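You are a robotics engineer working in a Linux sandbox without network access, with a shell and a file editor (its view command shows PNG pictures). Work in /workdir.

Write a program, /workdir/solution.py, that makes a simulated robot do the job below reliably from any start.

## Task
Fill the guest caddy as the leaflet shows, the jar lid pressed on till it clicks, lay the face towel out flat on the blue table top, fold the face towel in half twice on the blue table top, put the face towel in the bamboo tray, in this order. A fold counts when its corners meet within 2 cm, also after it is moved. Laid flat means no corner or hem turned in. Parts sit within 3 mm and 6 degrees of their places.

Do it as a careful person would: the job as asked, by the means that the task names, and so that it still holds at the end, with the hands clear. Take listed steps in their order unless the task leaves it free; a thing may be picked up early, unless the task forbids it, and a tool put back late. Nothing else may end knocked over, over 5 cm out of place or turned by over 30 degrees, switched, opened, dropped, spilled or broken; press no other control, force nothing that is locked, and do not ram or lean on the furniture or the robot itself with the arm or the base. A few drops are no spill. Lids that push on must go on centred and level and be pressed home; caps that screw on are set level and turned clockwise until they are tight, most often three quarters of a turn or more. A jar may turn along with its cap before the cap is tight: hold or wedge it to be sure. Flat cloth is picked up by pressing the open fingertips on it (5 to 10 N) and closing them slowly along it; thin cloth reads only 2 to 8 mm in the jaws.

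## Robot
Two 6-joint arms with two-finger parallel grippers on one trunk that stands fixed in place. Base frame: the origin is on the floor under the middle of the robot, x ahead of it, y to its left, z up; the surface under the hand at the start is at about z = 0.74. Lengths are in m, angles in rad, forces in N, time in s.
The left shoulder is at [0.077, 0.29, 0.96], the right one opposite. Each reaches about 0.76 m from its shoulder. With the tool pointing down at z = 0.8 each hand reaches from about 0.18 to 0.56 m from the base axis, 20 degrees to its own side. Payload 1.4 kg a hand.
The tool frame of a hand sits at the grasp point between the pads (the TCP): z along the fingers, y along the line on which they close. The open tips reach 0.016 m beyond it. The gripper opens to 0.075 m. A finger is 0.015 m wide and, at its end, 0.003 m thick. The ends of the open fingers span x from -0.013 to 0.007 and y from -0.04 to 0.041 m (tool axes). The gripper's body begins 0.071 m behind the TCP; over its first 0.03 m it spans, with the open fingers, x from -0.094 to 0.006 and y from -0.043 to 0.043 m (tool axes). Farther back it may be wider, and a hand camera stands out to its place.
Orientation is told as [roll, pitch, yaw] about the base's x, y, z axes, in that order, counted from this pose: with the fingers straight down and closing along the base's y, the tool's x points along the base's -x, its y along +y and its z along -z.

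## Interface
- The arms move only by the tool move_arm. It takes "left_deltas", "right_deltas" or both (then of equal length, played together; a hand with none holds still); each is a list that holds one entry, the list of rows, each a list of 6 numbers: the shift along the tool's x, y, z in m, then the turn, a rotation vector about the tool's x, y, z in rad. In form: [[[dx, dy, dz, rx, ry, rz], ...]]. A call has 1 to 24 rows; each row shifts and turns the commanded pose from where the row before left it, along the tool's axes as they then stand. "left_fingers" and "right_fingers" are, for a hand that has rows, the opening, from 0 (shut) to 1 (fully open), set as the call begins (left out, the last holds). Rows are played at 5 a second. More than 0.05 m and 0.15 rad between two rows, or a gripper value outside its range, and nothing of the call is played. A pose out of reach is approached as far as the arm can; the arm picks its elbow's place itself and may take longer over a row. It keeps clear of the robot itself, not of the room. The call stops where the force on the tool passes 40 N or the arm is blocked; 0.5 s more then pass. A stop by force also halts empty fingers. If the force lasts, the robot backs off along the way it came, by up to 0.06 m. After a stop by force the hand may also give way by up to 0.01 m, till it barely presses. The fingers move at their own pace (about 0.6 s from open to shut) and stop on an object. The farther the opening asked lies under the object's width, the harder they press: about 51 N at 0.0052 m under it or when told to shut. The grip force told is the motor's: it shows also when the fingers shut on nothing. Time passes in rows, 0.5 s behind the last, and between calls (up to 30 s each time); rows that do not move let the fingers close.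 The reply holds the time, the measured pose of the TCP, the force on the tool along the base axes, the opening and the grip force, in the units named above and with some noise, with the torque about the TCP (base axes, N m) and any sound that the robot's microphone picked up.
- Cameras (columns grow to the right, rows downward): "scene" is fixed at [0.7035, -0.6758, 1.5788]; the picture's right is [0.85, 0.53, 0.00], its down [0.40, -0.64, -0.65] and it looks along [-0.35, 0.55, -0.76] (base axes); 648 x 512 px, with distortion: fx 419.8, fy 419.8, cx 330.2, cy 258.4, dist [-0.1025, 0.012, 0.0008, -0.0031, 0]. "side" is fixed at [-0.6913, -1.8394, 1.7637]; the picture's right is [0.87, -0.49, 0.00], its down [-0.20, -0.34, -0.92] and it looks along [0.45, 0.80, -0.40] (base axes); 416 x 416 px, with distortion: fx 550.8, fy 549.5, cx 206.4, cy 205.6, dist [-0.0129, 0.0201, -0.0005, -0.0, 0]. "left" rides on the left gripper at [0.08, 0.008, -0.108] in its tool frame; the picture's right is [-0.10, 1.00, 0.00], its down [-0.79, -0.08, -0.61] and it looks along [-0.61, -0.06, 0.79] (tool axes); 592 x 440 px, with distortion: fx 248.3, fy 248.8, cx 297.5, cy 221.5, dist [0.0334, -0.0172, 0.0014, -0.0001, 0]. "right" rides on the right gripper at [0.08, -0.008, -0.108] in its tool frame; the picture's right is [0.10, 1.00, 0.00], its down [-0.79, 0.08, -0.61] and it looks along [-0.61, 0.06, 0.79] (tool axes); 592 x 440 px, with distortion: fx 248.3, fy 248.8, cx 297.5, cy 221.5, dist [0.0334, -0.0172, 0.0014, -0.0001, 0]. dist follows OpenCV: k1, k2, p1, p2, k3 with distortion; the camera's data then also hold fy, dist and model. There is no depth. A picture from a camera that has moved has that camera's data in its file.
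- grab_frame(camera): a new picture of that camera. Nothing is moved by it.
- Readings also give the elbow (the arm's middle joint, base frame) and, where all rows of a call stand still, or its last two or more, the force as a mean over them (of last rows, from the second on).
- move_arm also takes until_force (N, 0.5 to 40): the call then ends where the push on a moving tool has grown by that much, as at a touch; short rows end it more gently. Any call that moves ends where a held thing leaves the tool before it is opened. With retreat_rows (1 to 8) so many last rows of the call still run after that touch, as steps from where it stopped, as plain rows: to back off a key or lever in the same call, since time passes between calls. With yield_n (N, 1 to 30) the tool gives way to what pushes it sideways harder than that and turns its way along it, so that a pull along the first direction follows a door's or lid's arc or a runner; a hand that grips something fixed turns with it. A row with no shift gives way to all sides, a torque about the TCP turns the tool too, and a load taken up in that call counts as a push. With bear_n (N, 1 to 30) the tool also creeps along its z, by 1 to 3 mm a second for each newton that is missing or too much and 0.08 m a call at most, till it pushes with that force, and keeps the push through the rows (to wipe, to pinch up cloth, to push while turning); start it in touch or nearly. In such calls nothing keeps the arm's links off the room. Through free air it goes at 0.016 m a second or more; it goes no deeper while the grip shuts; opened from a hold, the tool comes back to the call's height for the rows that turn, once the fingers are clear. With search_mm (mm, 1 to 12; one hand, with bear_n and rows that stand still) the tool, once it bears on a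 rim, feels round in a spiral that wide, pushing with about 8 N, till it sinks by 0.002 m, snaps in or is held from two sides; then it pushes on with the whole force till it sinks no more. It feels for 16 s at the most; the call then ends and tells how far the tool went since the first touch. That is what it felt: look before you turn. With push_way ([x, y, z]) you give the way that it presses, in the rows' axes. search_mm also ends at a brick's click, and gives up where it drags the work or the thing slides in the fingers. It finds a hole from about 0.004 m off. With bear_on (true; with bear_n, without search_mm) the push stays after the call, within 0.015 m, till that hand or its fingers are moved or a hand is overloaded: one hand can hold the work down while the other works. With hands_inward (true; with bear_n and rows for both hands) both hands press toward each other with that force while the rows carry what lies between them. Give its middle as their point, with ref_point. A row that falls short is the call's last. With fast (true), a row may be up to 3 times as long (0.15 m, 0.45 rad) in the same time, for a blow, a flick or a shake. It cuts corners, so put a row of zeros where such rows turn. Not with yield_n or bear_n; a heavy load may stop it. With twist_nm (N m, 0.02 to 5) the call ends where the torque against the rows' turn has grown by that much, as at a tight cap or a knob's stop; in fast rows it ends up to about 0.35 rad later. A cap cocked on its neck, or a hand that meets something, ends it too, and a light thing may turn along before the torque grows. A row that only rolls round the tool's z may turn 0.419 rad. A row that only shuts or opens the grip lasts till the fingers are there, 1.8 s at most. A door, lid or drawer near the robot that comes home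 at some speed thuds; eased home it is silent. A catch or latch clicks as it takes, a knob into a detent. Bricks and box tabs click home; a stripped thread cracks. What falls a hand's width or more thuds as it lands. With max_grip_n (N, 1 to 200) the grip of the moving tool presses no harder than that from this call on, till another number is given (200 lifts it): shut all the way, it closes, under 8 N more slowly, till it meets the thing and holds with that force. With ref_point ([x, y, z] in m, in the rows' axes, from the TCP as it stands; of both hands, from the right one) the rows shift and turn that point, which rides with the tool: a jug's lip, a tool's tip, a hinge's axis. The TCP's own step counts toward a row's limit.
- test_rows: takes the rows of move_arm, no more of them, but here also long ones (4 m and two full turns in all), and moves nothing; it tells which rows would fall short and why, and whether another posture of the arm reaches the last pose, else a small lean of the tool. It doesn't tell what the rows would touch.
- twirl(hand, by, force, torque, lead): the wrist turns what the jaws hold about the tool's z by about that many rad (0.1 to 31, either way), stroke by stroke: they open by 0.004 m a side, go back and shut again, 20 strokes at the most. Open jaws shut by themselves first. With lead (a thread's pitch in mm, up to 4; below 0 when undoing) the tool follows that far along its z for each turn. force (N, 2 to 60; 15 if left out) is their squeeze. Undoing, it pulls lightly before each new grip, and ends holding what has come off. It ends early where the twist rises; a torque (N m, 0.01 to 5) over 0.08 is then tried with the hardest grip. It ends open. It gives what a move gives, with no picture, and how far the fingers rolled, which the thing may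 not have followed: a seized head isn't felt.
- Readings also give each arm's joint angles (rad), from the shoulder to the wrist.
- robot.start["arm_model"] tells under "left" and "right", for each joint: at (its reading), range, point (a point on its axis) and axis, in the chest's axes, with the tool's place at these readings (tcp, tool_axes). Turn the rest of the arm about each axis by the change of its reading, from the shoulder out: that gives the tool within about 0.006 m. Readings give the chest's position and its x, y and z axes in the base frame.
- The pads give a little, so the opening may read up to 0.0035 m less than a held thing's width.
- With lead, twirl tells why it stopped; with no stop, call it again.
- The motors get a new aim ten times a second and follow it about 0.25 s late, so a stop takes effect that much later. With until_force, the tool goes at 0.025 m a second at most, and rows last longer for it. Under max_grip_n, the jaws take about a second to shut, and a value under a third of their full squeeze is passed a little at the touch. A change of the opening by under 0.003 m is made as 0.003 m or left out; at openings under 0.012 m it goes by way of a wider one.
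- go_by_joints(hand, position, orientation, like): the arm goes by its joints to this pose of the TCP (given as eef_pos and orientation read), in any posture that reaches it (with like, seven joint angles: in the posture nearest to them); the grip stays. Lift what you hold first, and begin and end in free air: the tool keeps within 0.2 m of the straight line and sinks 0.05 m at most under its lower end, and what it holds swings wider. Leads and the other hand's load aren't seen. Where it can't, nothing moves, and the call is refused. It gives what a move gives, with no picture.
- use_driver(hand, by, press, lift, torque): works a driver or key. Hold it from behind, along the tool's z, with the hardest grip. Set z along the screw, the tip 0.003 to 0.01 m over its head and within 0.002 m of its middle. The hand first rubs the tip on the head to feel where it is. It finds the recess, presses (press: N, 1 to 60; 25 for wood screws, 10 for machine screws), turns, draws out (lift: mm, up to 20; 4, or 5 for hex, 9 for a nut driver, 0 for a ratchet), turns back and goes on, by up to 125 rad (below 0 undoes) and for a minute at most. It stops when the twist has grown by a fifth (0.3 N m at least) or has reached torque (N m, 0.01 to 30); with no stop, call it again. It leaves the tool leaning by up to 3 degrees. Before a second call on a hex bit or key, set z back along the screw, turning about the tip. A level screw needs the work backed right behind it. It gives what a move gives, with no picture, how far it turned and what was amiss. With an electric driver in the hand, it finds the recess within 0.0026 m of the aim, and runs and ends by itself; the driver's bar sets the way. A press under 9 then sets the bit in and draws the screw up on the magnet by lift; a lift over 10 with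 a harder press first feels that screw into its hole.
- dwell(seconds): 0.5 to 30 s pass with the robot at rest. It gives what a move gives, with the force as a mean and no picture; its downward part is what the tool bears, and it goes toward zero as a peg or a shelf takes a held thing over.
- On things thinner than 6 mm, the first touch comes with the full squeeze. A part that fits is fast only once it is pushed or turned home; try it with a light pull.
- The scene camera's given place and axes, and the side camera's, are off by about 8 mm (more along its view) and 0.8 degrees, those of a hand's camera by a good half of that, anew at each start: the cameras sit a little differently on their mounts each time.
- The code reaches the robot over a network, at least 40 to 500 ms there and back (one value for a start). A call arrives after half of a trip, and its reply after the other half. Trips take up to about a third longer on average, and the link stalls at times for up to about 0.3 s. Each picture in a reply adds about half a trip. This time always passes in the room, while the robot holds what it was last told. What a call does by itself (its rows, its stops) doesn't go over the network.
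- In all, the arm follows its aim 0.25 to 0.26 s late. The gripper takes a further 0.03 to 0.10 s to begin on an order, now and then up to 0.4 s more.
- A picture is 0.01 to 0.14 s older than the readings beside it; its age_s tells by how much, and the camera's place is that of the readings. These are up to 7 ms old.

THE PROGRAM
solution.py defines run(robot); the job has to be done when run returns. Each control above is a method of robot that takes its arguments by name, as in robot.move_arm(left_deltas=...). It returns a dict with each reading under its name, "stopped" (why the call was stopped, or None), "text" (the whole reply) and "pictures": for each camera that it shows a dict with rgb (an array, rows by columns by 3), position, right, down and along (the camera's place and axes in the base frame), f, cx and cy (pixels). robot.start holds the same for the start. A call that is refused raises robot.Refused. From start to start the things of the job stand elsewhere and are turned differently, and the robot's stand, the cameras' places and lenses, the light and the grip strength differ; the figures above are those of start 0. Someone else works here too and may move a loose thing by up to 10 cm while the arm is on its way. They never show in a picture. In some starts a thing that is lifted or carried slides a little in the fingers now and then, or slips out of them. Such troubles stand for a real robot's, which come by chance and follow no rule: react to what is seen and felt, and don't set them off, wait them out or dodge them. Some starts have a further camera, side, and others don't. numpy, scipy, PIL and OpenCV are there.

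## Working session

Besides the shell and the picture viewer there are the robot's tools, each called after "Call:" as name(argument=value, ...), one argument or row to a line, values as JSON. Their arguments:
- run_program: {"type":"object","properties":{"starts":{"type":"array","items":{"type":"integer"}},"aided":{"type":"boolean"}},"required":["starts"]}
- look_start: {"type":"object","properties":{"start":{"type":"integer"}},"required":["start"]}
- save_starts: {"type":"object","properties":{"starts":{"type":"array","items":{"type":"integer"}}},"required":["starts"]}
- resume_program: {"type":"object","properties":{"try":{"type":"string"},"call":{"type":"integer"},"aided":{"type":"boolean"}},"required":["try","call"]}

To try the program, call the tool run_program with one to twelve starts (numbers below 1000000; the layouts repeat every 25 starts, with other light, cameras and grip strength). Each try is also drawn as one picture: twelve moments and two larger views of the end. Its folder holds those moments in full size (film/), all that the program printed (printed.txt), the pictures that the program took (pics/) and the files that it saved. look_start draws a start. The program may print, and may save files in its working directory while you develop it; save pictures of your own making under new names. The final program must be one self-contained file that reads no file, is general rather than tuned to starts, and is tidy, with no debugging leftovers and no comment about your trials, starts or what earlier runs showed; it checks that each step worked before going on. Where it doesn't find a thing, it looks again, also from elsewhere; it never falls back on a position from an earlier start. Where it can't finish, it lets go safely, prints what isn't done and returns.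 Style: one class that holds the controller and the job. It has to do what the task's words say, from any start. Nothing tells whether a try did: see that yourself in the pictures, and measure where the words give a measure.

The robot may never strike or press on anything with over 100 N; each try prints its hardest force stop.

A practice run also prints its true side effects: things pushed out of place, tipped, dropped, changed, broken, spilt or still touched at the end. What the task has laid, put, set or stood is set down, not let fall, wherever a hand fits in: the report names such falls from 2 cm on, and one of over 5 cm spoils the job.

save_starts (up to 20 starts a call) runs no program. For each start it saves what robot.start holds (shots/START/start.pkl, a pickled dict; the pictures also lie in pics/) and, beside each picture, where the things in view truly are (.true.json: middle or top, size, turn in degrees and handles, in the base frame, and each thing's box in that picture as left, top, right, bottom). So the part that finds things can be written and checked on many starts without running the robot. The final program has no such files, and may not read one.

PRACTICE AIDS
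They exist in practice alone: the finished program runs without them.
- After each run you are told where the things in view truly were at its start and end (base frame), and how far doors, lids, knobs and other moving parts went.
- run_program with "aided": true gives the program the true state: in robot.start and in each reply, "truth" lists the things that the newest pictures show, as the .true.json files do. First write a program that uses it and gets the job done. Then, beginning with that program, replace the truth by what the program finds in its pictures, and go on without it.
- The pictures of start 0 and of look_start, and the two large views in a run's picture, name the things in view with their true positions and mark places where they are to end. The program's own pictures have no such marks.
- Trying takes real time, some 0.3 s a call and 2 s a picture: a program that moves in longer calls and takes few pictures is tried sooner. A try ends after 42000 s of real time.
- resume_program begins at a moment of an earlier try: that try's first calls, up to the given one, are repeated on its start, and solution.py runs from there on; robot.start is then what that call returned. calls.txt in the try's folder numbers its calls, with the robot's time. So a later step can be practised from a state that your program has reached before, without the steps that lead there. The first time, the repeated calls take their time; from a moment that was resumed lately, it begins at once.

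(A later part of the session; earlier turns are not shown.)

```bash
cd /workdir && cat src/35_cloth.py && cat dev/x26.py dev/xw.py
```

```text
# ---------------------------------------------------------------------------- cloth

TOWEL = 0.295           # length of a hem
CLOTH = TABLE + 0.004   # level of a single layer
LAYER = 0.006           # how much each layer adds where the cloth lies loosely
PINCH = 0.042           # opening of the fingers as they come down on cloth
INSET = 0.017           # how far inside a corner they come down
DEEP = 0.075            # the same where both are to stand on the top layer, and take that alone
BITE = 0.017            # how much cloth the inner finger draws in as they shut across an edge
DRAG = 0.06             # how far the towel is dragged as it is laid, which unrolls its far hem
EDGE = 0.016            # least fall in brightness at a layer's edge
SQUEEZED = {1: 0.0018, 2: 0.0031, 4: 0.0073}   # least opening of jaws that hold so many layers
# Turns of a hand from the way that leads into a corner, each with its cost.  The fingers shut
# square to a hem, since on the slant the weave gives; best across the hem that is lifted.
TWISTS = {-0.8: 0.0, 2.35: 0.1, 0.8: 1.2, -2.35: 1.3}
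# How far inside the middle of a side a hand may take it, and how far turned; the best first.
SIDE_HOLDS = sorted(product((0.025, 0.035, 0.045), np.linspace(-0.6, 0.6, 9)),
                    key=lambda hold: hold[0] + 0.05 * abs(hold[1]))
# How the towel lies when flat, folded once, folded twice and stored: its sides, by how much they may
# be too short and too long, how far its outline may stray from them, how far its layers may end
# apart at the corners where they are free, and the level of its edges.
Lie = namedtuple("Lie", "sides short long stray free level")
FLAT = Lie((TOWEL, TOWEL), 0.015, 0.03, 0.0095, {}, CLOTH)
HALF = Lie((TOWEL, 0.147), 0.013, 0.018, 0.014, {2: 0.016, 3: 0.016}, CLOTH + 0.003)
QUARTER = Lie((0.15, 0.15), 0.02, 0.025, 0.016, {2: 0.019}, CLOTH + 0.008)
STORED = Lie((0.15, 0.15), 0.025, 0.03, 0.018, {1: 0.019}, CLOTH + 0.012)
PLAN = np.moveaxis(np.mgrid[0.08:0.9:0.001, -0.7:0.5:0.001], 0, -1)


def plan_map(views, images, z):
    """The views' images laid on the level z and blended, and where any view shows that level."""
    coarse = np.dstack([PLAN[2::5, 2::5], np.full_like(PLAN[2::5, 2::5, 0], z)])
    total, weight = np.zeros((2,) + PLAN.shape[:2], np.float32)
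    for view, image in zip(views, images):
        pixels, far = (cv2.resize(values.astype(np.float32), PLAN.shape[1::-1])
                       for values in (project(view, coarse), norm(coarse - view.place)))
        shown = 1 - cv2.dilate(view.own, np.ones((7, 7), np.uint8)).astype(np.float32)
        shown[:2] = shown[-2:] = shown[:, :2] = shown[:, -2:] = 0.0
        trust = sample(shown, pixels) / far ** 8
        total += trust * sample(image.astype(np.float32), pixels)
        weight += trust
    return total / np.maximum(weight, 1e-6), weight > 0


def straight_edge(before, after):
    """The ends of the longest straight line at which one map gives way to the other along x."""
    change = cv2.blur(np.roll(before, 5, 0) * np.roll(after, -5, 0), (3, 5))[:, ::4]
    points = PLAN[:, ::4][(change > 0.4) & (change == maximum_filter1d(change, 15, 0))]
    best = points[:0]
    for yaw in np.arange(-0.6, 0.6, 0.01):
        across = points @ yawed(yaw)[:2, 0]
        counts, limits = np.histogram(across, np.arange(-0.3, 1.2, 0.004))
        mine = points[np.abs(across - limits[np.argmax(counts[1:] + counts[:-1]) + 1]) < 0.005]
        best = max(best, mine, key=len)
    if len(best) < 25:
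        return None
    middle, way = line_through(best[np.argsort(best[:, 1])])
    return middle + np.percentile((best - middle) @ way, [2, 98])[:, None] * way


def cloth_outline(views, z=CLOTH):
    """The towel's outline on the table, anticlockwise and a point a millimetre, or None.

    It holds what all views agree on, which leaves out cloth that only stands in the line of
    sight.  seen tells for each point whether the views show what lies beyond it.
    """
    share, known = np.ones(PLAN.shape[:2], np.float32), np.zeros(PLAN.shape[:2], bool)
    for view in views:
        near = cv2.dilate(colour_mask(view, ["towel"]), np.ones((5, 5), np.uint8)) > 0.5
        yellow, shown = plan_map([view], [np.clip(-view.blue - view.red, 0, 1) * near], z)
        share, known = np.where(shown, np.minimum(share, yellow), share), known | shown
    mask = cv2.GaussianBlur(share * known, (0, 0), 1.0) > 0.5
    mask = cv2.morphologyEx(mask.astype(np.uint8), cv2.MORPH_OPEN, np.ones((3, 3), np.uint8))
    contours = cv2.findContours(mask, cv2.RETR_EXTERNAL, cv2.CHAIN_APPROX_NONE)[0]
    contour = max(contours, key=cv2.contourArea, default=None)
    if contour is None or cv2.contourArea(contour) < 1500:
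        return None
    points = PLAN[0, 0] + 0.001 * gaussian_filter1d(contour[:, 0, ::-1].astype(float), 1.5, axis=0,
                                                    mode="wrap")
    area = cv2.contourArea(points.astype(np.float32), oriented=True)
    points = resampled(points if area > 0 else points[::-1], 0.001)[0]
    known = cv2.erode(known.astype(np.uint8), np.ones((9, 9), np.uint8))
    i, j = np.round((points - PLAN[0, 0]) / 0.001).astype(int).T
    return Record(points=points, seen=known[i, j] > 0, area=abs(area), middle=points.mean(0))


def line_through(points):
    """A point on the line that fits the points best, and its way from the first to the last."""
    middle = points.mean(0)
    way = np.linalg.svd(points - middle, full_matrices=False)[2][0]
    return middle, way * np.sign(way @ (points[-1] - points[0]))


def crossing(line, other):
    (p, way), (q, other_way) = line, other
    normal = turned_left(other_way)
    return p + way * ((q - p) @ normal) / (way @ normal)


def bends(cloth, arm=18):
    """How far the outline turns to the left at each point, judged over arm millimetres."""
    ahead = np.roll(cloth.points, -arm, 0) - cloth.points
    behind = cloth.points - np.roll(cloth.points, arm, 0)
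    return np.arctan2((turned_left(behind) * ahead).sum(1), (behind * ahead).sum(1))


def cloth_corners(cloth):
    """The outline's sharp corners in their order, each with the way that leads into the cloth
    and a doubt that it is a true corner which lies flat and alone."""
    turn, wide, corners = bends(cloth), bends(cloth, 45), []
    for i in np.flatnonzero((turn > 0.7) & (turn == maximum_filter1d(turn, 31, mode="wrap"))):
        around = np.arange(i - 30, i + 31) % len(turn)
        if cloth.seen[around[18:-18]].all():
            points = cloth.points[around]
            inward = unit(unit(points[0] - points[30]) + unit(points[-1] - points[30]))
            doubt = 2 * max(0.0, 1.2 - turn[i], turn[i] - 2.0) + 2 * max(0.0, 1.3 - wide[i])
            corners.append(Record(index=i, xy=points[30], inward=inward, doubt=doubt, turn=turn[i]))
    return corners


def hems(cloth):
    """Pairs of corners that may be the ends of a hem, in the outline's order, each with a doubt."""
    corners, turn, found = cloth_corners(cloth), bends(cloth), []
    for a, b in permutations(corners, 2):
        between = np.arange(a.index, a.index + (b.index - a.index) % len(turn)) % len(turn)
        extra = 0.001 * len(between) - TOWEL
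        if abs(extra) < 0.07:
            doubt = (0.8 * (a.doubt + b.doubt) + max(40 * extra, -20 * extra - 0.2, 0.0)
                     + 1.5 * max(0.0, turn[between[20:-20]].max() - 0.3))
            found.append(Record(ends=(a, b), middle=(a.xy + b.xy) / 2, doubt=doubt))
    return found


def near_corner(view, corner):
    """A sharp corner of a single layer, as a near view shows it."""
    cloth = cloth_outline([view])
    if cloth is not None:
        misfit, xy = min(((norm(c.xy - corner.xy) + 0.015 * (c.doubt + norm(c.inward - corner.inward)),
                           tuple(c.xy)) for c in cloth_corners(cloth)), default=(np.inf, None))
        if misfit < 0.055:
            return np.array(xy)
        if norm(cloth.points - corner.xy).min() < 0.012:
            return corner.xy
    raise Trouble("the towel is not where it was seen")


def square_corner(view, corner, z=CLOTH):
    """Where the outermost edges of all layers would meet at a corner, as a near view shows it."""
    cloth, xy = cloth_outline([view], z), corner.xy
    sides = unit(corner.inward + np.outer([1.0, -1.0], turned_left(corner.inward)))
    for window in (0.08, 0.06, 0.05):
        local = np.empty((0, 2)) if cloth is None else (cloth.points[cloth.seen] - xy) @ sides.T
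        local = local[(np.abs(local) < window).all(1)]
        if len(local) < 50:
            raise Trouble("the towel is not where it was seen")
        xy = xy + np.percentile(local, 8, axis=0) @ sides
    return xy


def top_corner(view, corner, z):
    """The corner of the top layer, near that of all layers.  Its edges are the innermost lines at
    which the cloth gets suddenly darker."""
    shade = np.log(view.rgb[..., :2] + 4).mean(-1) + np.minimum(-view.blue - view.red, 0.5)
    sides = unit(corner.inward + np.outer([1.0, -1.0], turned_left(corner.inward)))
    along, slants = np.arange(0.008, 0.032, 0.001), np.linspace(-0.45, 0.45, 11)
    local = np.array([0.012, 0.012])
    for i in (1, 0, 1):
        across, steps = np.arange(-0.015, (0.028, 0.042)[i], 0.0005), []
        for slant in slants:
            grid = (corner.xy + (across[:, None] + slant * (along - 0.02))[..., None] * sides[i]
                    + (local[1 - i] + along)[:, None] * sides[1 - i])
            strip = sample(shade, project(view, np.insert(grid, 2, z, -1)))
            steps.append(np.percentile(gaussian_filter1d(strip, 2.0, 0, 1), 30, 1))
        step = np.max(steps, 0)
        sharp = step - np.minimum(np.roll(step, 8), np.roll(step, -8)).clip(0.0) > EDGE
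        k = max(np.flatnonzero(sharp & (step == maximum_filter1d(step, 9))), default=30)
        local[i] = across[k] - 0.014 * slants[np.argmax(steps, 0)[k]] * (across[k] > 0.008)
    return corner.xy + local @ sides


def quadrangle(cloth):
    """The four straight sides that fit the outline: their corners in order, and for each corner
    how far the cloth stays away from it; misfit is how far the outline strays from the sides."""
    points = cloth.points
    corners = cv2.boxPoints(cv2.minAreaRect((points * 1000).astype(np.float32))) / 1000.0
    corners = corners[np.argsort([heading(corner - cloth.middle) for corner in corners])]
    for _ in range(3):
        ways = np.roll(corners, -1, 0) - corners
        along = ((points[:, None] - corners) * ways).sum(-1) / norm(ways) ** 2
        off = np.abs(((points[:, None] - corners) * turned_left(unit(ways))).sum(-1))
        sides = []
        for i in range(4):
            mine = (off.argmin(1) == i) & (np.abs(along[:, i] - 0.5) < 0.42) & cloth.seen
            if mine.sum() < 30:
                return None
            sides.append(line_through(points[mine]))
        corners = np.array([crossing(sides[i - 1], sides[i]) for i in range(4)])
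    corners = np.roll(corners, -np.argmin(corners @ [1.0, -1.0]), 0)
    return Record(corners=corners, sides=norm(np.roll(corners, -1, 0) - corners),
                  missing=norm(points[:, None] - corners).min(0),
                  misfit=off.min(1)[cloth.seen].max())


def corners_of(points):
    """The corners of a rectangle, each with the way that halves its angle."""
    inward = unit(unit(np.roll(points, 1, 0) - points) + unit(np.roll(points, -1, 0) - points))
    return [Record(xy=xy, inward=way, turn=np.pi / 2) for xy, way in zip(points, inward)]


def leftwards(corners):
    """The way from the right side of a towel to its left."""
    return unit(corners[0] - corners[1] + corners[3] - corners[2])


def raggedness(cloth, corners, i):
    """How far the layers seem to end apart at a corner, by what is missing of that corner and by
    the steps in its outline."""
    sides = unit(corners[[i - 1, (i + 1) % 4]] - corners[i])
    local = (cloth.points - corners[i]) @ np.linalg.inv(sides)
    local = local[(np.abs(local) < 0.045).all(1)]
    hull = cv2.convexHull(local.astype(np.float32))
    step = max(cv2.pointPolygonTest(hull, point, True) for point in local.tolist())
    return (local - local.min(0)).sum(1).min() + 2 * step


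def neat_corners(cloth, lie, slack=0.0):
    """The corners, from near left by way of near right, of a towel that lies neatly so; else None."""
    shape = quadrangle(cloth)
    if (shape is None or cloth.seen.mean() < 0.9 or shape.misfit > lie.stray + slack
            or shape.missing.max() > 1.2 * lie.stray + slack):
        return None
    extra = shape.sides - np.tile(lie.sides, 2)
    if (extra.min() < -lie.short - slack or extra.max() > lie.long + slack
            or any(raggedness(cloth, shape.corners, i) > most + slack for i, most in lie.free.items())):
        return None
    return shape.corners


def swung(first, last, shares):
    """The two ends of a hem on their way from one place to another, at shares of that way."""
    (a, b), (c, d), shares = np.array(first)[:, :2], np.array(last)[:, :2], np.array(shares)
    angles = heading(b - a) + shares * wrap(heading(d - c) - heading(b - a))
    lengths = norm(b - a) + shares * (norm(d - c) - norm(b - a))
    half = (lengths / 2 * np.array([np.cos(angles), np.sin(angles)])).T
    middles = (a + b + np.outer(shares, c + d - a - b)) / 2
    return middles - half, middles + half
# towel cycles: wipes and four-layer scoops with variants, laid back on the table, then the real tray
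T_END = 900
RNG = [None]
def pick(*v): return v[RNG[0].integers(len(v))]
_see2 = GuestCaddyJob.see_towel
def see_towel(J, *a):
    if _T[0] > T_END + 110 * (STEP[0] in ('f1', 'f2', 'tray')): raise SystemError('limit')
    return _see2(J, *a)
GuestCaddyJob.see_towel = see_towel
_lf, _scoop, _pit, _neaten, _top, _press = GuestCaddyJob.lift_folded, GuestCaddyJob.scoop, GuestCaddyJob.put_in_tray, GuestCaddyJob.neaten, top_corner, GuestCaddyJob.press_on
JOB = [None, 'table']
LIFTS = dict(A=(.056, .43, .040), B=(.062, .39, .048), C=(.060, .40, .044, .70), D=(.044, .60, .036), E=(.060, .55, .044))
def lift_folded(J, quarter):
    k = pick(*LIFTS); v = LIFTS[k]; v = (*v, None)[:4] + (pick(.8, .5),); log('VARIANT lift', k, v[4])
    return _lf(J, quarter, *v)
def scoop(J, spot, inward, *a):
    r = _scoop(J, spot, inward, *a); log('BITE', im([r @ inward, r @ turned_left(inward)]), 'pitch', spot.attitude[1], 'corner', im(spot.corners[0].xy)); return r
def top_corner(view, corner, z):
    r = _top(view, corner, z); log('NEARVIEW', JOB[1], 'corner', im(corner.xy), 'top', im(r), 'gap', im(norm(r - corner.xy))); rel(JOB[0], 'wipe.see'); return r
def press_on(J, *a):
    _press(J, *a)
    if inspect.stack()[1].function == 'neaten': rel(J, 'wipe.press'); log('F', J.force('right'))
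_go = GuestCaddyJob.go
def go(J, *a, **k):
    if inspect.stack()[1].function == 'neaten': rel(J, 'wipe.done')
    return _go(J, *a, **k)
def neaten(J, corners, i, level):
    force = pick(2.5, 5.0, 8.0); JOB[:] = J, 'table' if i == 2 else 'tray'; log('NEATEN', JOB[1], force)
    try: return _neaten(J, corners, i, level, force)
    except Trouble as e:
        log('NEATEN failed', e)
        if i == 1 or true_w(J) > .03: raise
def true_w(J):
    c = tw(J); return 1.0 if c is None else norm(c[:, None, :2] - c[:, :2]).max()
def lay_back(J, first, bite, beside, pitch):
    ahead, hanging = leftwards(first), 0.15 - bite
    end = first[2] + bite * ahead + beside * turned_left(ahead)
    def lead(stations, roll, step, **options):
        J.carry({'right': [at(end + share * hanging * ahead, TABLE + height - .005) for share, height in stations]},
                {'right': np.array([heading(ahead) - np.pi / 2, pitch, roll])}, step, **options)
    lead([(1.12, hanging + 0.06)], 0.3, 0.02, rest=3)
    lead([(1.12, hanging + 0.03), (0.87, 0.92 * hanging), (0.38, 0.48 * hanging), (0.13, 0.035), (0.0, 0.027)], 0.5, 0.012)
    J.let_slip({'right': -(bite + 0.002) * ahead})
CYCLES = [0]
def put_in_tray(J, quarter, square):
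    first = quarter
    while CYCLES[0] < 4:
        CYCLES[0] += 1; STEP[:] = 'even', 0; log('STEP even')
        try:
            J.neaten(quarter, 2, QUARTER.level); rel(J, 'even.n')
            lay_back(J, first, *J.lift_folded(quarter))
        except Trouble as e:
            log('TROUBLE even', e); J.put_cloth_down(square)
        rel(J, 'even.end')
        cloth = J.see_towel(first, QUARTER.level); quarter = neat_corners(cloth, QUARTER, 0.012)
        if quarter is None or true_w(J) > .032: raise Trouble('spoilt')
    return _pit(J, quarter, square)
_f2 = GuestCaddyJob.fold_again
def fold_again(J, *a):
    CYCLES[0] = 0; return _f2(J, *a)
_nc = neat_corners
def neat_corners(cloth, lie, slack=0.0):
    return _nc(cloth, lie, slack + (0.004 if lie is QUARTER or lie is STORED else 0.0))
for _n in ('lift_folded', 'scoop', 'put_in_tray', 'neaten', 'press_on', 'go', 'fold_again'): setattr(GuestCaddyJob, _n, globals()[_n])
def main(robot):
    n = start_number(robot); LIMIT[0] = 100; RNG[0] = np.random.default_rng(n)
    if n % 25 in (1, 6, 15):
        J = towel_job(robot)
    else:
        J = GuestCaddyJob(robot); J.look_around()
        for name in SEATS: J.seat_part(name)
        log('PARTS', [n + in_seat(J, n)[1:] for n in SEATS])
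    while True:
        J.do_towel(); rel(J, 'END')
        if _T[0] > T_END - 250: break
        with suppress(Trouble):
            cloth = J.see_towel(J.things['tray'].p[:2] + ring(0.1, 0.1, 0.0, 0.0, 4)[:, :2], STORED.level)
            J.shake_out(cloth, J.towel_place(), cloth.middle + [0.1, 0.1], DEEP)
    J.park(*HANDS)
run = tapped(main)

import os, re, functools, zlib
def im(v): return (np.asarray(v) * 1000).round().astype(int).tolist()
def jaws(J): return mm([J.reading[h + '_opening'] for h in HANDS])
def tw(J):
    J.robot.grab_frame(camera='scene'); t = J.robot.thing('face towel')
    return None if t is None else np.array(t['own_corners'])
def rel(J, tag):
    c = tw(J)
    if c is None: return log(tag, 'no truth')
    d = norm(c[:, None, :2] - c[:, :2])
    log(tag, im(c), 'open', J.robot.thing('face towel')['lies_open'], 'near', im(np.sort(d, 1)[:, 1]), 'wide', im(d.max()), jaws(J), [im(J.tip(h)) for h in HANDS if J.tip(h)[2] < .795])
    return c
STEP = ['', 0]
def stage(name, tag):
    f = getattr(GuestCaddyJob, name)
    def g(J, *a, **k):
        STEP[:] = tag, 0
        if tag == 'lay': log('LAY', {h: (im(o.take.tip[:2]), o.take.attitude.round(2).tolist(), o.put.attitude[:2].round(2).tolist()) for h, o in a[0].items()})
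        else: log('STEP', tag, a[2:] if tag == 'tug' else '')
        try: return f(J, *a, **k)
        except Trouble as e: log('TROUBLE', tag, e); raise
        finally: rel(J, tag + '.end')
    setattr(GuestCaddyJob, name, g)
for n, t in dict(lay='lay', tug='tug', fold_once='f1', fold_again='f2', put_in_tray='tray', put_cloth_down='down').items(): stage(n, t)
def after(name, tags):
    f = getattr(GuestCaddyJob, name)
    def g(J, *a, **k):
        r = f(J, *a, **k); STEP[1] += 1
        if STEP[0] in tags and inspect.stack()[1].function != 'let_slip': rel(J, '%s.%s%d' % (STEP[0], name[0], STEP[1]))
        return r
    setattr(GuestCaddyJob, name, g)
after('pinch', ('lay', 'f1', 'tug')); after('scoop', ('f2', 'even', 'tray')); after('carry', ('f2', 'even', 'tray'))
def _seen(J, cl, *a):
    q = quadrangle(cl); rel(J, 'look')
    return f"neat {[n for n, lie in enumerate((FLAT, HALF, QUARTER, STORED)) if neat_corners(cl, lie) is not None]} seen {cl.seen.mean():.2f} area {cl.area:.4f} " + (f"{im(q.corners)} sides {im(q.sides)} missing {im(q.missing)} misfit {im(q.misfit)} rag {[im(raggedness(cl, q.corners, i)) for i in (1, 2, 3)] if q.missing.max() < .03 else ''}" if q else '') + f" hems {[round(float(h.doubt), 1) for h in sorted(hems(cl), key=lambda h: h.doubt)[:3]]}"
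spy('see_towel', _seen)
def _logged(f):
    def g(v, c, *a, **k):
        r = f(v, c, *a, **k); log('near', v.hand, im(r), im(r - c.xy)); return r
    return g
near_corner = _logged(near_corner); square_corner = _logged(square_corner)
LIMIT = [14]
_see = GuestCaddyJob.see_towel
def see_towel(J, *a):
    LIMIT[0] -= 1
    if LIMIT[0] < 0: raise SystemError('limit')
    return _see(J, *a)
GuestCaddyJob.see_towel = see_towel
def start_number(robot):
    m = re.search(r'start(\d+)', os.getcwd()); log('cwd', os.getcwd())
    return int(m.group(1)) if m else zlib.crc32(repr(robot.start['left_joint angles']).encode() + repr(robot.start['right_eef_pos']).encode())
def vary(name, **k):
    log('VARIANT', name, k); setattr(GuestCaddyJob, name, functools.partialmethod(getattr(GuestCaddyJob, name), **k))
def towel_job(robot):
    J = GuestCaddyJob(robot)
    J.find(['caddy', 'tray'], HANDS)
    for n in SEATS:
        t = true_of(J, n)
        if t: J.things[n] = Record(p=t[0], axes=yawed(t[1]))
    return J
```

```bash
cd /workdir && sed -n 245,305p src/70_towel.py; cat src/55_move.py | sed -n 1,130p
```

```text
        with suppress(Trouble):
            self.withdraw(HANDS)

    # ------------------------------------------------------------------------ spreading the towel

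    def take_spot(self, hand, corner, twist, inset=INSET, but=()):
        tip = at(corner.xy + inset * corner.inward, CLOTH)
        yaw = heading(corner.inward) + SIDE[hand] * twist
        rolls = np.sign(np.sin(self.bearing(hand, tip) - yaw)) * np.array([0.0, 0.12, 0.24])
        return self.spot(hand, [corner], tip, yaw, rolls, but=but)

    def put_spot(self, hand, corner, twist):
        """Where a hand that took a corner with this twist has it just above its place."""
        yaw = heading(corner.inward) + SIDE[hand] * twist
        shutting = yawed(yaw)[:2, 1]
        across = np.sign(shutting @ corner.inward) * shutting
        tip = at(corner.xy + (INSET + 0.003) * corner.inward + BITE * across, TABLE + 0.015)
        spot = self.spot(hand, [corner], tip, yaw, opening=0.025)
        return spot and Record(**vars(spot), outward=-0.018 * across)

    def pair(self, options):
        """The cheapest of each hand's options that keep the arms apart on their way; or None."""
        shares = np.linspace(0.0, 1.0, 4)
        for plan in sorted((dict(zip(options, choice)) for choice in product(*options.values())),
                           key=plan_cost):
            takes, puts = ([getattr(plan[hand], end) for hand in HANDS] for end in ("take", "put"))
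            lines = swung([spot.tip for spot in takes], [spot.tip for spot in puts], shares)
            if all(self.apart({hand: tip_at(at(line[i], CLOTH), tool_axes(
                    *take.attitude + share * (put.attitude - take.attitude)))
                    for hand, line, take, put in zip(HANDS, lines, takes, puts)}, PINCH) > 0.02
                   for i, share in enumerate(shares)):
                return plan
        return None

    def plan_lay(self, hem, square):
        """How the hands take a hem and lay it along the near side of the square; or None.  With
        its ends the other way round, the towel is turned over."""
        plans = []
        for over in (0, 1):
            options = {hand: [] for hand in HANDS}
            for hand, end, goal in zip(HANDS, np.roll(hem.ends, over), corners_of(square)):
                for twist, cost in TWISTS.items():
                    take = self.take_spot(hand, end, twist + over * np.pi / 2)
                    put = take and self.put_spot(hand, goal, twist)
                    if put:
                        cost *= max(1.0, end.turn / 1.6)
                        options[hand].append(Record(take=take, put=put,
                                                    cost=cost + take.cost + put.cost + 0.3 * over))
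            plans.append(self.pair(options))
        return min(filter(None, plans), key=plan_cost, default=None)

    def best_lay(self, found, square):
        """The plan for the hem that is the surest and the easiest to take; or None."""
        best = (4.0, None)
        for hem in found[:6]:
            plan = hem.doubt < best[0] - 0.2 and self.plan_lay(hem, square)
            if plan and hem.doubt + 0.4 * plan_cost(plan) < best[0]:
                best = hem.doubt + 0.4 * plan_cost(plan), plan
        return best[1]

    def lay(self, plan, square):

    # ------------------------------------------------------------------------ moving

    def play(self, aims, fingers=None, **options):
        """Takes the hands' aims through lists of joint angles, one row each; tells of a stop."""
        aims = {hand: np.array([self.aims[hand], *angles]) for hand, angles in aims.items()}
        while True:
            rows = {hand: self.rows(hand, angles) for hand, angles in aims.items()}
            long = np.any([(norm(r[:, :3]) > 0.048) | (norm(r[:, 3:]) > 0.145)
                           for r in rows.values()], 0)
            if not long.any():
                break
            i = np.flatnonzero(long)
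            aims = {hand: np.insert(q, i + 1, (q[i] + q[i + 1]) / 2, 0) for hand, q in aims.items()}
        for hand, opening in (fingers or {}).items():
            options[hand + "_fingers"] = float(np.clip(opening / OPENING, 0.0, 1.0))
        for first in range(0, len(long), 24):
            for hand in aims:
                options[hand + "_deltas"] = [rows[hand][first:first + 24].tolist()]
            self.reading = self.robot.move_arm(**options)
            self.heard.append(self.reading.get("heard", ""))
            stop = self.reading["stopped"] or next(
                (key for key in self.reading if "out of reach" in key), None)
            for hand in aims:
                self.aims[hand] = aims[hand][:first + 25][-1]
                if stop or "bear_n" in options:
                    self.aims[hand] = self.angles(hand)
                    self.adrift.add(hand)
            if stop:
                break
        return stop

    def rows(self, hand, angles):
        poses = [forward(self.arms[hand], q)[:2] for q in angles]
        return np.array([[*(p2 - p1) @ axes1, *rotvec(axes1.T @ axes2)]
                         for (p1, axes1), (p2, axes2) in zip(poses, poses[1:])])

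    def force(self, hand):
        return np.array(self.reading.get(hand + "_mean force", self.reading[hand + "_wrist_force"]))

    def route(self, hand, poses, counts):
        """Joint angles along even arcs round the shoulder through true poses, in so many steps."""
        arm, angles = self.true_arm(hand), [self.angles(hand)]
        for (p, axes), count in zip(poses, counts):
            begin, (end, miss) = angles[-1], reach(arm, p, axes, 0.02)
            if miss > 0.004:
                raise Trouble(f"the {hand} hand cannot reach {np.round(p, 3)}")
            here, there = (forward(arm, q)[0] - arm.points[0] for q in (begin, end))
            swing = wrap(heading(there) - heading(here))
            for share in np.arange(1, count + 1) / count:
                q = begin + share * (end - begin)
                offset = yawed(share * swing) @ (here + share * (there @ yawed(swing) - here))
                angles.append(inverse(arm, arm.points[0] + offset, forward(arm, q)[1], q, 0.02)[0])
        return np.array(angles)

    def routes(self, paths, step):
        """Routes of equal length for hands that move together."""
        counts = []
        for hand, poses in paths.items():
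            stops = [self.pose(hand), *poses]
            counts.append([max(1.0, norm(p2 - p1) / step, norm(rotvec(axes2 @ axes1.T)) / 0.12)
                           for (p1, axes1), (p2, axes2) in zip(stops, stops[1:])])
        counts = np.ceil(np.max(counts, 0) - 1e-3).astype(int)
        return {hand: self.route(hand, poses, counts) for hand, poses in paths.items()}

    def lead(self, hand, angles):
        """How far the aim has to be ahead of the joints, for their friction, at each of the angles.
        It begins with how far it is ahead now."""
        most = self.lag[hand]
        leads = [np.clip(self.aims[hand] - self.sag[hand] - angles[0], -most, most)]
        for step in np.diff(angles, axis=0):
            leads.append(np.clip(leads[-1] + 4 * step, -most, most))
        return np.array(leads)

    def move(self, paths, step=0.035, press=0.0, rest=0, **options):
        """Moves hands through their lists of true poses.

        With press they then push down with that force; rest adds rows that stand still.
        """
        routes, leads, aims = self.routes(paths, step), {}, {}
        for hand, angles in routes.items():
            leads[hand] = self.lead(hand, angles)
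            aims[hand] = list(angles + self.sag[hand] + leads[hand])[1:]
            if press:
                push = self.give(hand, angles[-1], -press * UP)
                aims[hand] += [aims[hand][-1] + push * share for share in (0.34, 0.67, 1.0)]
            aims[hand] += aims[hand][-1:] * rest
        stop = self.play(aims, **options)
        if not stop and not press and "bear_n" not in options:
            for hand, angles in routes.items():
                self.learn_joints(hand, angles, leads[hand][-1])
        return stop

    def learn_joints(self, hand, angles, lead):
        """Learns from where a free move has ended how the joints sag and lag; or, after a stop,
        where the robot's aim lies."""
        short = angles[-1] - self.angles(hand)
        if hand in self.adrift:
            self.aims[hand] = self.aims[hand] - short
            self.adrift.remove(hand)
            return
        sliding = (np.abs(lead) > 0.95 * self.lag[hand]) & (np.abs(angles[-1] - angles[0]) > 0.01)
        short = np.clip(short, -0.01, 0.01) * sliding
        self.sag[hand] = self.sag[hand] + 0.2 * short
        self.lag[hand] = np.clip(self.lag[hand] + 0.1 * short * np.sign(lead), 0.5 * LAG, 1.6 * LAG)

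    def give(self, hand, q, force):
        """How far the aim has to lie beyond the joints for the tool to push with a force."""
        tcp, _, *joints = forward(self.arms[hand], q)
        return force @ jacobian(tcp, *joints)[3:] / STIFFNESS

    def settle(self, hand, pose, within=0.001, tries=3):
        """Nudges a free hand till its readings put it at the pose."""
        for _ in range(tries):
            p, axes = self.pose(hand)
            if norm((pose[0] - p) * [1, 1, 0.5]) < within and norm(rotvec(pose[1] @ axes.T)) < 0.02:
                break
            q = self.angles(hand)
            wanted = inverse(self.true_arm(hand), *pose, q)[0]
            before, after = self.lead(hand, [q, wanted])
            change = wanted - q + 0.7 * (after - before)
            self.play({hand: [self.aims[hand] + share * change for share in (0.7, 1.0, 1.0)]})

    def go(self, hand, *poses, opening=None, **options):
        fingers = None if opening is None else {hand: opening}
        return self.move({hand: poses}, fingers=fingers, **options)

    def grip(self, openings, rows=3, **options):
        """Opens or shuts fingers while the hands stand still."""
        return self.play({hand: [self.aims[hand]] * rows for hand in openings}, openings, **options)
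```

```bash
cd /workdir && cat src/50_core.py src/90_job.py
```

```text
# ---------------------------------------------------------------------------- the controller

# What the filter holds.  For each arm: the lasting and the passing errors of its joint readings,
# the turn and shift of its camera on the mount, and the shift of the whole arm.  Then x, y and
# yaw of the caddy and of the tray.
LASTING = {"left": np.arange(0, 6), "right": np.arange(21, 27)}
PASSING = {"left": np.arange(6, 12), "right": np.arange(27, 33)}
MOUNT = {"left": np.arange(12, 18), "right": np.arange(33, 39)}
SHIFT = {"left": np.arange(18, 21), "right": np.arange(39, 42)}
LANDMARK = {"caddy": np.arange(42, 45), "tray": np.arange(45, 48)}
PASSING_SPREAD = np.array([0.0015, 0.002, 0.002, 0.002, 0.002, 0.003])

STIFFNESS = np.array([80.0, 80.0, 80.0, 40.0, 10.0, 10.0])   # of the joints, N m per rad
LAG = np.array([0.004, 0.016, 0.009, 0.01, 0.007, 0.007])    # of a joint behind its aim, rad

# Where the hands look from at first: x, y, yaw and pitch.
LOOKOUTS = {
    "left": [(0.38, 0.26, 0.0, 0.25), (0.37, 0.42, 1.2, 0.0), (0.36, 0.2, -1.1, 0.0),
             (0.27, 0.44, 0.1, 0.0)],
    "right": [(0.29, -0.36, 0.0, 0.05), (0.39, -0.42, -0.9, 0.0), (0.38, -0.34, 0.9, 0.0),
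              (0.39, -0.08, 0.8, 0.25)]}
PITCHES = (0.0, 0.15, 0.3, 0.45, 0.6, 0.7, -0.2, -0.4, -0.6)


class GuestCaddyJob:
    """The robot's controller, and the job in terms of it."""

    def __init__(self, robot):
        self.robot, self.reading = robot, robot.start
        chest = np.array(robot.start["chest position"])
        self.arms = {hand: chain(robot.start["arm_model"][hand], chest) for hand in HANDS}
        self.aims = {hand: self.angles(hand) for hand in HANDS}
        self.adrift = set()
        self.sag, self.lag = dict.fromkeys(HANDS, np.zeros(6)), dict.fromkeys(HANDS, LAG)
        self.last_seen = dict(self.aims)
        self.mean, self.spread = np.zeros(48), np.zeros((48, 48))
        self.cameras, self.table = {}, {}
        for hand in HANDS:
            self.reset(LASTING[hand], [0.02, 0.02, 0.025, 0.05, 0.05, 0.05])
            self.reset(SHIFT[hand], [0.003] * 3)
            # Straight ahead of the shoulder the readings put the TCP within millimetres, so the
            # two errors largely cancel there.
            arm = self.arms[hand]
            ahead = reach(arm, at(arm.points[0] + [0.34, 0.0, 0.0], TABLE + 0.06), DOWN)[0]
            tcp, _, *joints = forward(arm, ahead)
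            tie = np.eye(len(self.mean))
            tie[np.ix_(SHIFT[hand], LASTING[hand])] = -jacobian(tcp, *joints)[3:]
            self.spread = tie @ self.spread @ tie.T
            self.reset(PASSING[hand], PASSING_SPREAD)
            self.reset(MOUNT[hand], [0.008] * 3 + [0.005] * 3)
            view = make_view(robot.start["pictures"][hand])
            p, axes = self.read_pose(hand)
            self.cameras[hand] = ((view.place - p) @ axes, view.axes @ axes)
            self.table[hand] = np.array([130.0, 145.0, 160.0])
        self.fingers_seen = set()
        self.things, self.held = {}, {}
        self.seated, self.shifted, self.heard = [], [], []
        self.table_front = self.leaflet = self.heap = None
        self.had_mishap = False
        self.cloth = np.empty((0, 2))
        self.tried = []   # where the towel was taken and let go since it was last shaken out

    # ------------------------------------------------------------------------ where the arms are

    def read_pose(self, hand):
        turn = Rotation.from_euler("xyz", self.reading[hand + "_orientation"])
        return np.array(self.reading[hand + "_eef_pos"]), turn.as_matrix() @ DOWN

    def angles(self, hand, pose=None):
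        """The joint angles that go with a pose as it is read, by default the present one."""
        arm = self.arms[hand]
        near = np.array(self.reading[hand + "_joint angles"])[arm.used]
        return inverse(arm, *(pose or self.read_pose(hand)), near, margin=-0.1)[0]

    def true_arm(self, hand):
        """The chain that turns the angles read into the true pose."""
        arm, shift = self.arms[hand], self.mean[SHIFT[hand]]
        zero = arm.zero - self.mean[LASTING[hand]] - self.mean[PASSING[hand]]
        return Record(**{**vars(arm), "zero": zero, "points": arm.points + shift,
                         "tcp": arm.tcp + shift})

    def pose(self, hand):
        """The TCP and the tool's axes as they truly are."""
        return forward(self.true_arm(hand), self.angles(hand))[:2]

    def reset(self, entries, spread, mean=0.0):
        self.spread[entries, :] = self.spread[:, entries] = 0.0
        self.spread[entries, entries] = np.square(spread)
        self.mean[entries] = mean

    def learn(self, slope, before, fit):
        """Takes a fit into the filter; before is the covariance that the fit began with."""
        gain = self.spread @ slope.T @ np.linalg.inv(before)
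        self.mean += gain @ fit.twist
        self.spread -= gain @ (before - fit.spread) @ gain.T
        self.spread = (self.spread + self.spread.T) / 2
        for name, entries in LANDMARK.items():
            if name in self.things:
                x, y, yaw = self.mean[entries]
                self.things[name] = Record(p=np.array([x, y, TABLE]), axes=yawed(yaw))
        self.things.update({name: self.seat(name) for name in self.seated})

    def place_camera(self, view):
        """Gives a hand's view the place that its camera truly had, as far as that is known."""
        view.tcp, view.tool, *view.joints = forward(self.true_arm(view.hand), view.angles)
        (place, axes), mount = self.cameras[view.hand], self.mean[MOUNT[view.hand]]
        view.place = view.tcp + view.tool @ (place + mount[3:])
        view.axes = axes @ rot(mount[:3]).T @ view.tool.T

    def view_slope(self, view, p, rides=False):
        """How the filter's entries turn and shift a thing at p in the view."""
        slope, hand = np.zeros((6, len(self.mean))), view.hand
        slope[:3, MOUNT[hand][:3]] = slope[3:, MOUNT[hand][3:]] = -view.tool
        slope[3:, MOUNT[hand][:3]] = skew(p - view.place) @ view.tool
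        if not rides:
            slope[:, LASTING[hand]] = slope[:, PASSING[hand]] = -jacobian(p, *view.joints)
            slope[3:, SHIFT[hand]] = -np.eye(3)
        return slope

    # ------------------------------------------------------------------------ looking

    def picture(self, hand):
        """A picture from a hand at rest; the best of a few where they come overexposed."""
        views, (place, axes) = [], self.cameras[hand]
        for _ in range(4):
            view = make_view(self.robot.grab_frame(camera=hand)["pictures"][hand])
            tool = view.axes.T @ axes
            view.hand, view.angles = hand, self.angles(hand, (view.place - tool @ place, tool))
            if np.abs(view.angles - self.angles(hand)).max() > 0.015:
                self.reading, views = self.robot.dwell(seconds=0.7), []
                continue
            views.append(view)
            if glare(view) < 0.12:
                break
        return min(views or [view], key=glare)

    def look(self, hand):
        """A new picture from a hand, with all that it tells of the arm's errors taken in."""
        view = self.picture(hand)
        kept = np.exp(-np.abs(view.angles - self.last_seen[hand]).max() / 0.3)
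        entries = PASSING[hand]
        self.mean[entries] *= kept
        self.spread[entries, :] *= kept
        self.spread[:, entries] *= kept
        self.spread[entries, entries] += (1.05 - kept ** 2) * PASSING_SPREAD ** 2
        self.last_seen[hand] = view.angles
        self.place_camera(view)
        balance(view, self.table[hand])
        view.own = hand_mask(view, self.reading[hand + "_opening"])
        colour = table_colour(view)
        self.table[hand] = self.table[hand] if colour is None else colour
        balance(view, self.table[hand])
        if hand not in self.fingers_seen and self.reading[hand + "_opening"] > 0.074:
            self.see_fingers(view)
        view.own = hand_mask(view, self.reading[hand + "_opening"])
        view.landmarks = [name for name in LANDMARK if self.see_landmark(view, name)]
        return view

    def see_fingers(self, view):
        slope = self.view_slope(view, view.tcp, rides=True)
        before = slope @ self.spread @ slope.T + np.diag([0.004] * 3 + [0.0005] * 3) ** 2
        fit = fit_fingers(view, view.tcp, view.tool, before)
        if fit.share > 0.8:
            self.learn(slope, before, fit)
            self.place_camera(view)
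            self.fingers_seen.add(view.hand)

    def covered(self, view, *but):
        """Mask of what hides other things in the view: the robot and the parts."""
        things = [(name, thing.p, thing.axes) for name, thing in self.things.items()
                  if name in SEATS and name not in but and name not in self.held]
        for name, grip in self.held.items():
            if name not in but and grip.hand == view.hand:
                things.append((name, view.tcp + view.tool @ grip.p, view.tool @ grip.axes))
        return hidden_by(view, things)

    def see_landmark(self, view, name):
        """Fits the caddy or the tray where it is known to be; failing that, wherever it shows."""
        hidden, entries = self.covered(view), LANDMARK[name]
        mask = colour_mask(view, SHAPES[name].colours)
        if name in self.things:
            thing = self.things[name]
            shown = overlap(view, name, mask, hidden, thing.p, thing.axes)[1]
            if shown < 0.12:
                return False
            self.spread[entries, entries] += np.square([0.0002, 0.0002, 0.001])
            found = locate(view, name, [self.mean[entries]], hidden)
            if any(self.fit_landmark(view, name, hidden, start) for start in (found, thing) if start):
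                return True
            if shown < 0.3:
                return False
        found = locate(view, name, blob_seeds(view, name, hidden, on_table), hidden)
        if found is None or found.score < 0.45:
            return False
        saved = self.mean.copy(), self.spread.copy(), dict(self.things)
        yaw = wrap(heading(found.axes[:, 0]), min(SHAPES[name].period, np.pi))
        for half_turn in (0.0, np.pi)[:1 + (name == "caddy")]:
            found.axes = yawed(yaw + half_turn)
            self.reset(entries, [0.1, 0.1, 0.3], [*found.p[:2], yaw + half_turn])
            self.things[name] = found
            if self.fit_landmark(view, name, hidden, found, least=130):
                return True
        self.mean, self.spread, self.things = saved
        return False

    def fit_landmark(self, view, name, hidden, start, least=50):
        thing = self.things[name]
        slope = self.view_slope(view, thing.p)
        slope[[3, 4, 2], LANDMARK[name]] = 1.0
        before = slope @ self.spread @ slope.T + np.diag([0.001] * 3 + [0.0002] * 3) ** 2
        fit = fit_thing(view, name, thing.p, thing.axes, before, hidden, start)
        surprise = fit.twist @ np.linalg.solve(before, fit.twist)
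        if fit.share < 0.6 or fit.count < least or surprise > 60:
            return False
        self.learn(slope, before, fit)
        self.place_camera(view)
        return True

    # ------------------------------------------------------------------------ the job

    def look_around(self):
        with suppress(Trouble):
            self.find([*LANDMARK, *SEATS], HANDS)
        if any(name not in self.things for name in LANDMARK):
            raise Trouble("cannot find the caddy and the tray")
        self.park("right")

    def do_job(self):
        steps = [("find the things", self.look_around)]
        steps += [(f"put the {name} in its place", partial(self.seat_part, name)) for name in SEATS]
        steps += [("fold the towel and put it in the tray", self.do_towel)]
        try:
            while steps:
                steps[0][1]()
                del steps[0]
        except (Trouble, self.robot.Refused) as trouble:
            print(f"Giving up: {trouble}.  Not done:", "; ".join(words for words, _ in steps))
        else:
            print("The job is done.")
        with suppress(Trouble, self.robot.Refused):
            if self.held:
                self.free_hand()
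            self.park(*HANDS)


def run(robot):
    GuestCaddyJob(robot).do_job()
```

```bash
cd /workdir/dev && cat t_ev.py; ls; cat lg.sh seq.sh
```

```text
# every step on the folded towel: offsets (far side, open side, z) of BR TR TL BL before and after
import re,glob,ast,sys,numpy as np
N=np.linalg.norm
def events(*runs):
  for d in sorted(sum((glob.glob('/workdir/runs/%s_start*'%r) for r in runs),[])):
    s=d.split('/')[-1].replace('_start','_')[2:]; c=None; row=None; quad=None; o=None; var=''
    for l in open(d+'/log.txt'):
        m=re.match(r'\[(\d+) \d+\] (\S+) (\[\[.*?\]\]) open (\S+) .*wide (\d+) \[(.*?)\] (.*)',l)
        if 'see_towel neat' in l and '[[' in l: quad=np.array(eval(re.search(r'\[\[.*?\]\]',l)[0]),float)
        if 'STEP f1' in l:
            k=np.argsort(np.arctan2(*(c-c.mean(0))[:,1::-1].T)); o=np.roll(k,-np.argmin(c[k,:2]@[1,-1]))[[1,2,3,0]]
        if re.search('STEP (tray|even)',l):
            u=quad[0]-quad[1]+quad[3]-quad[2]; u/=N(u); row=dict(name=s+':'+l.split()[0][1:],c0=c[o],A=np.array([[-u[1],u[0]],u]),steps={},var='',bite='',trouble=''); 
        if 'VARIANT' in l and row: row['var']+=re.sub(r"['{}: ]|opening|shares|roll|depth|lift|move",'',l.split('VARIANT')[1].strip())
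        if 'TROUBLE' in l and row: row['trouble']=l.split('TROUBLE')[1].strip()
        if 'BITE' in l and row: row['bite']=re.search(r'BITE (\[.*?\])',l)[1]
        if m: c=np.array(ast.literal_eval(m[3]),float)
        if m and row:
            row['steps'][m[2].split('.')[-1]]=(c[o],m[6].split(',')[1].strip())
            if re.match('(tray|even).end',m[2]): yield row; row=None
def wide(c): return N(c[:,None,:2]-c[:,:2],axis=2).max()
def show(c,A,ref=None):
    L=(c[:,:2]-c[0,:2])@A.T
    return 'w%2d f%s o%s z%s'%(wide(c),*(','.join('%3d'%x for x in v) for v in (L[1:,0],L[1:,1],c[1:,2]-743)))
if __name__=='__main__':
  for r in events(*sys.argv[1:]):
    e=r['steps']['end'][0]
    if wide(r['c0'])<40 and r['trouble'].endswith('layer of the towel') and 'n' not in r['steps']:
        print('%-10s'%r['name'],show(r['c0'],r['A']),'->',show(e,r['A']),'BR',((e[0,:2]-r['c0'][0,:2])@r['A'].T).round().astype(int),r['var'])
base.py
build.sh
cam.py
colstat.py
drops.py
e1.py
e2.py
e3.py
e3x.py
ed.py
errm.py
f1p.py
f2.py
firsts.py
fits.pkl
folds.py
harness.py
hp.py
lays.py
ld.py
lg.sh
lib.py
lk.py
looks_052.pkl
looks_053.pkl
looks_054.pkl
looks_055.pkl
mk_held.py
mk_looks.py
mk_tab.py
montage.py
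pics.py
qc.py
qc_052.pkl
qc_053.pkl
qc_055.pkl
qc_056.pkl
rs.py
see.sh
seq.sh
sights.py
sim.py
smoke.py
snaps.sh
spy.py
src_050
src_054
src_055
src_056
src_old_api
stack.py
t_a.py
t_arms.py
t_ch.py
t_cl.py
t_cl2.py
t_cor.py
t_dry.py
t_err.py
t_ev.py
t_f1.py
t_f1s.py
t_f2.py
t_f3.py
t_fall.py
t_filt.py
t_fing.py
t_flat.py
t_flat2.py
t_flip.py
t_fric.py
t_full.py
t_h3.py
t_half.py
t_half2.py
t_half3.py
t_hang.py
t_heap.py
t_held.py
t_held2.py
t_held3.py
t_held4.py
t_hv.py
t_js.py
t_kp.py
t_lab.py
t_lag.py
t_lag2.py
t_lag3.py
t_lay.py
t_lay2.py
t_lays.py
t_leaf.py
t_looks.py
t_low.py
t_miss.py
t_near.py
t_ov.py
t_own.py
t_pe.py
t_pin.py
t_pj.py
t_plan.py
t_plan2.py
t_plan3.py
t_press.py
t_put.py
t_qc.py
t_raw.py
t_res.py
t_ridge.py
t_right.py
t_room.py
t_sc.py
t_scoop.py
t_seat.py
t_self.py
t_self2.py
t_self3.py
t_sh2.py
t_sh3.py
t_shape.py
t_side.py
t_slip.py
t_stack.py
t_steps.py
t_tm.py
t_top.py
t_tp.py
t_tr.py
t_tr2.py
t_trial.py
t_trial2.py
t_ts.py
t_tw.py
t_two.py
t_why.py
tt.py
v0.py
x1.py
x10.py
x11.py
x12.py
x13.py
x14.py
x2.py
x20.py
x21.py
x22.py
x23.py
x24.py
x25.py
x26.py
x3.py
x4.py
x5.py
x6.py
x7.py
x8.py
x9.py
xc.py
xr.py
xt.py
xw.py
#!/bin/bash
# lg.sh RUN pattern width starts...
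r=$1; pat=$2; w=$3; shift 3
for d in /workdir/runs/${r}_start*; do s=${d##*start}; if [ $# -gt 0 ] && [[ ! " $* " =~ " $s " ]]; then continue; fi; echo "== $s"; grep -E "$pat" $d/log.txt | sed 's/array//g; s/np.float64//g; s/, /,/g' | cut -c1-$w; done
#!/bin/bash
# seq.sh RUN: one line per start with the steps and how open the towel lay after each
for d in /workdir/runs/${1}_start*; do echo -n "${d##*start}: "; grep -E '^\[[0-9]+ [0-9]+\] ([a-z0-9]+\.end|END|TROUBLE [a-z0-9]+ )' $d/log.txt | grep -v 'TROUBLE in' | sed -E 's/^\[([0-9]+) [0-9]+\] (f2|tray)\.end .*wide ([0-9]+).*/\2@\1(w\3)/; s/^\[([0-9]+) [0-9]+\] f1\.end .*near \[([0-9, ]+)\].*/f1@\1(\2)/; s/^\[([0-9]+) [0-9]+\] ([a-z0-9]+)\.end .*open ([0-9.]+) .*/\2@\1(\3)/; s/^\[[0-9 ]+\] TROUBLE.*/!/; s/^\[[0-9 ]+\] END.*wide ([0-9]+).*/END(w\1)/; s/, /,/g' | tr '\n' ' '; echo; done
```

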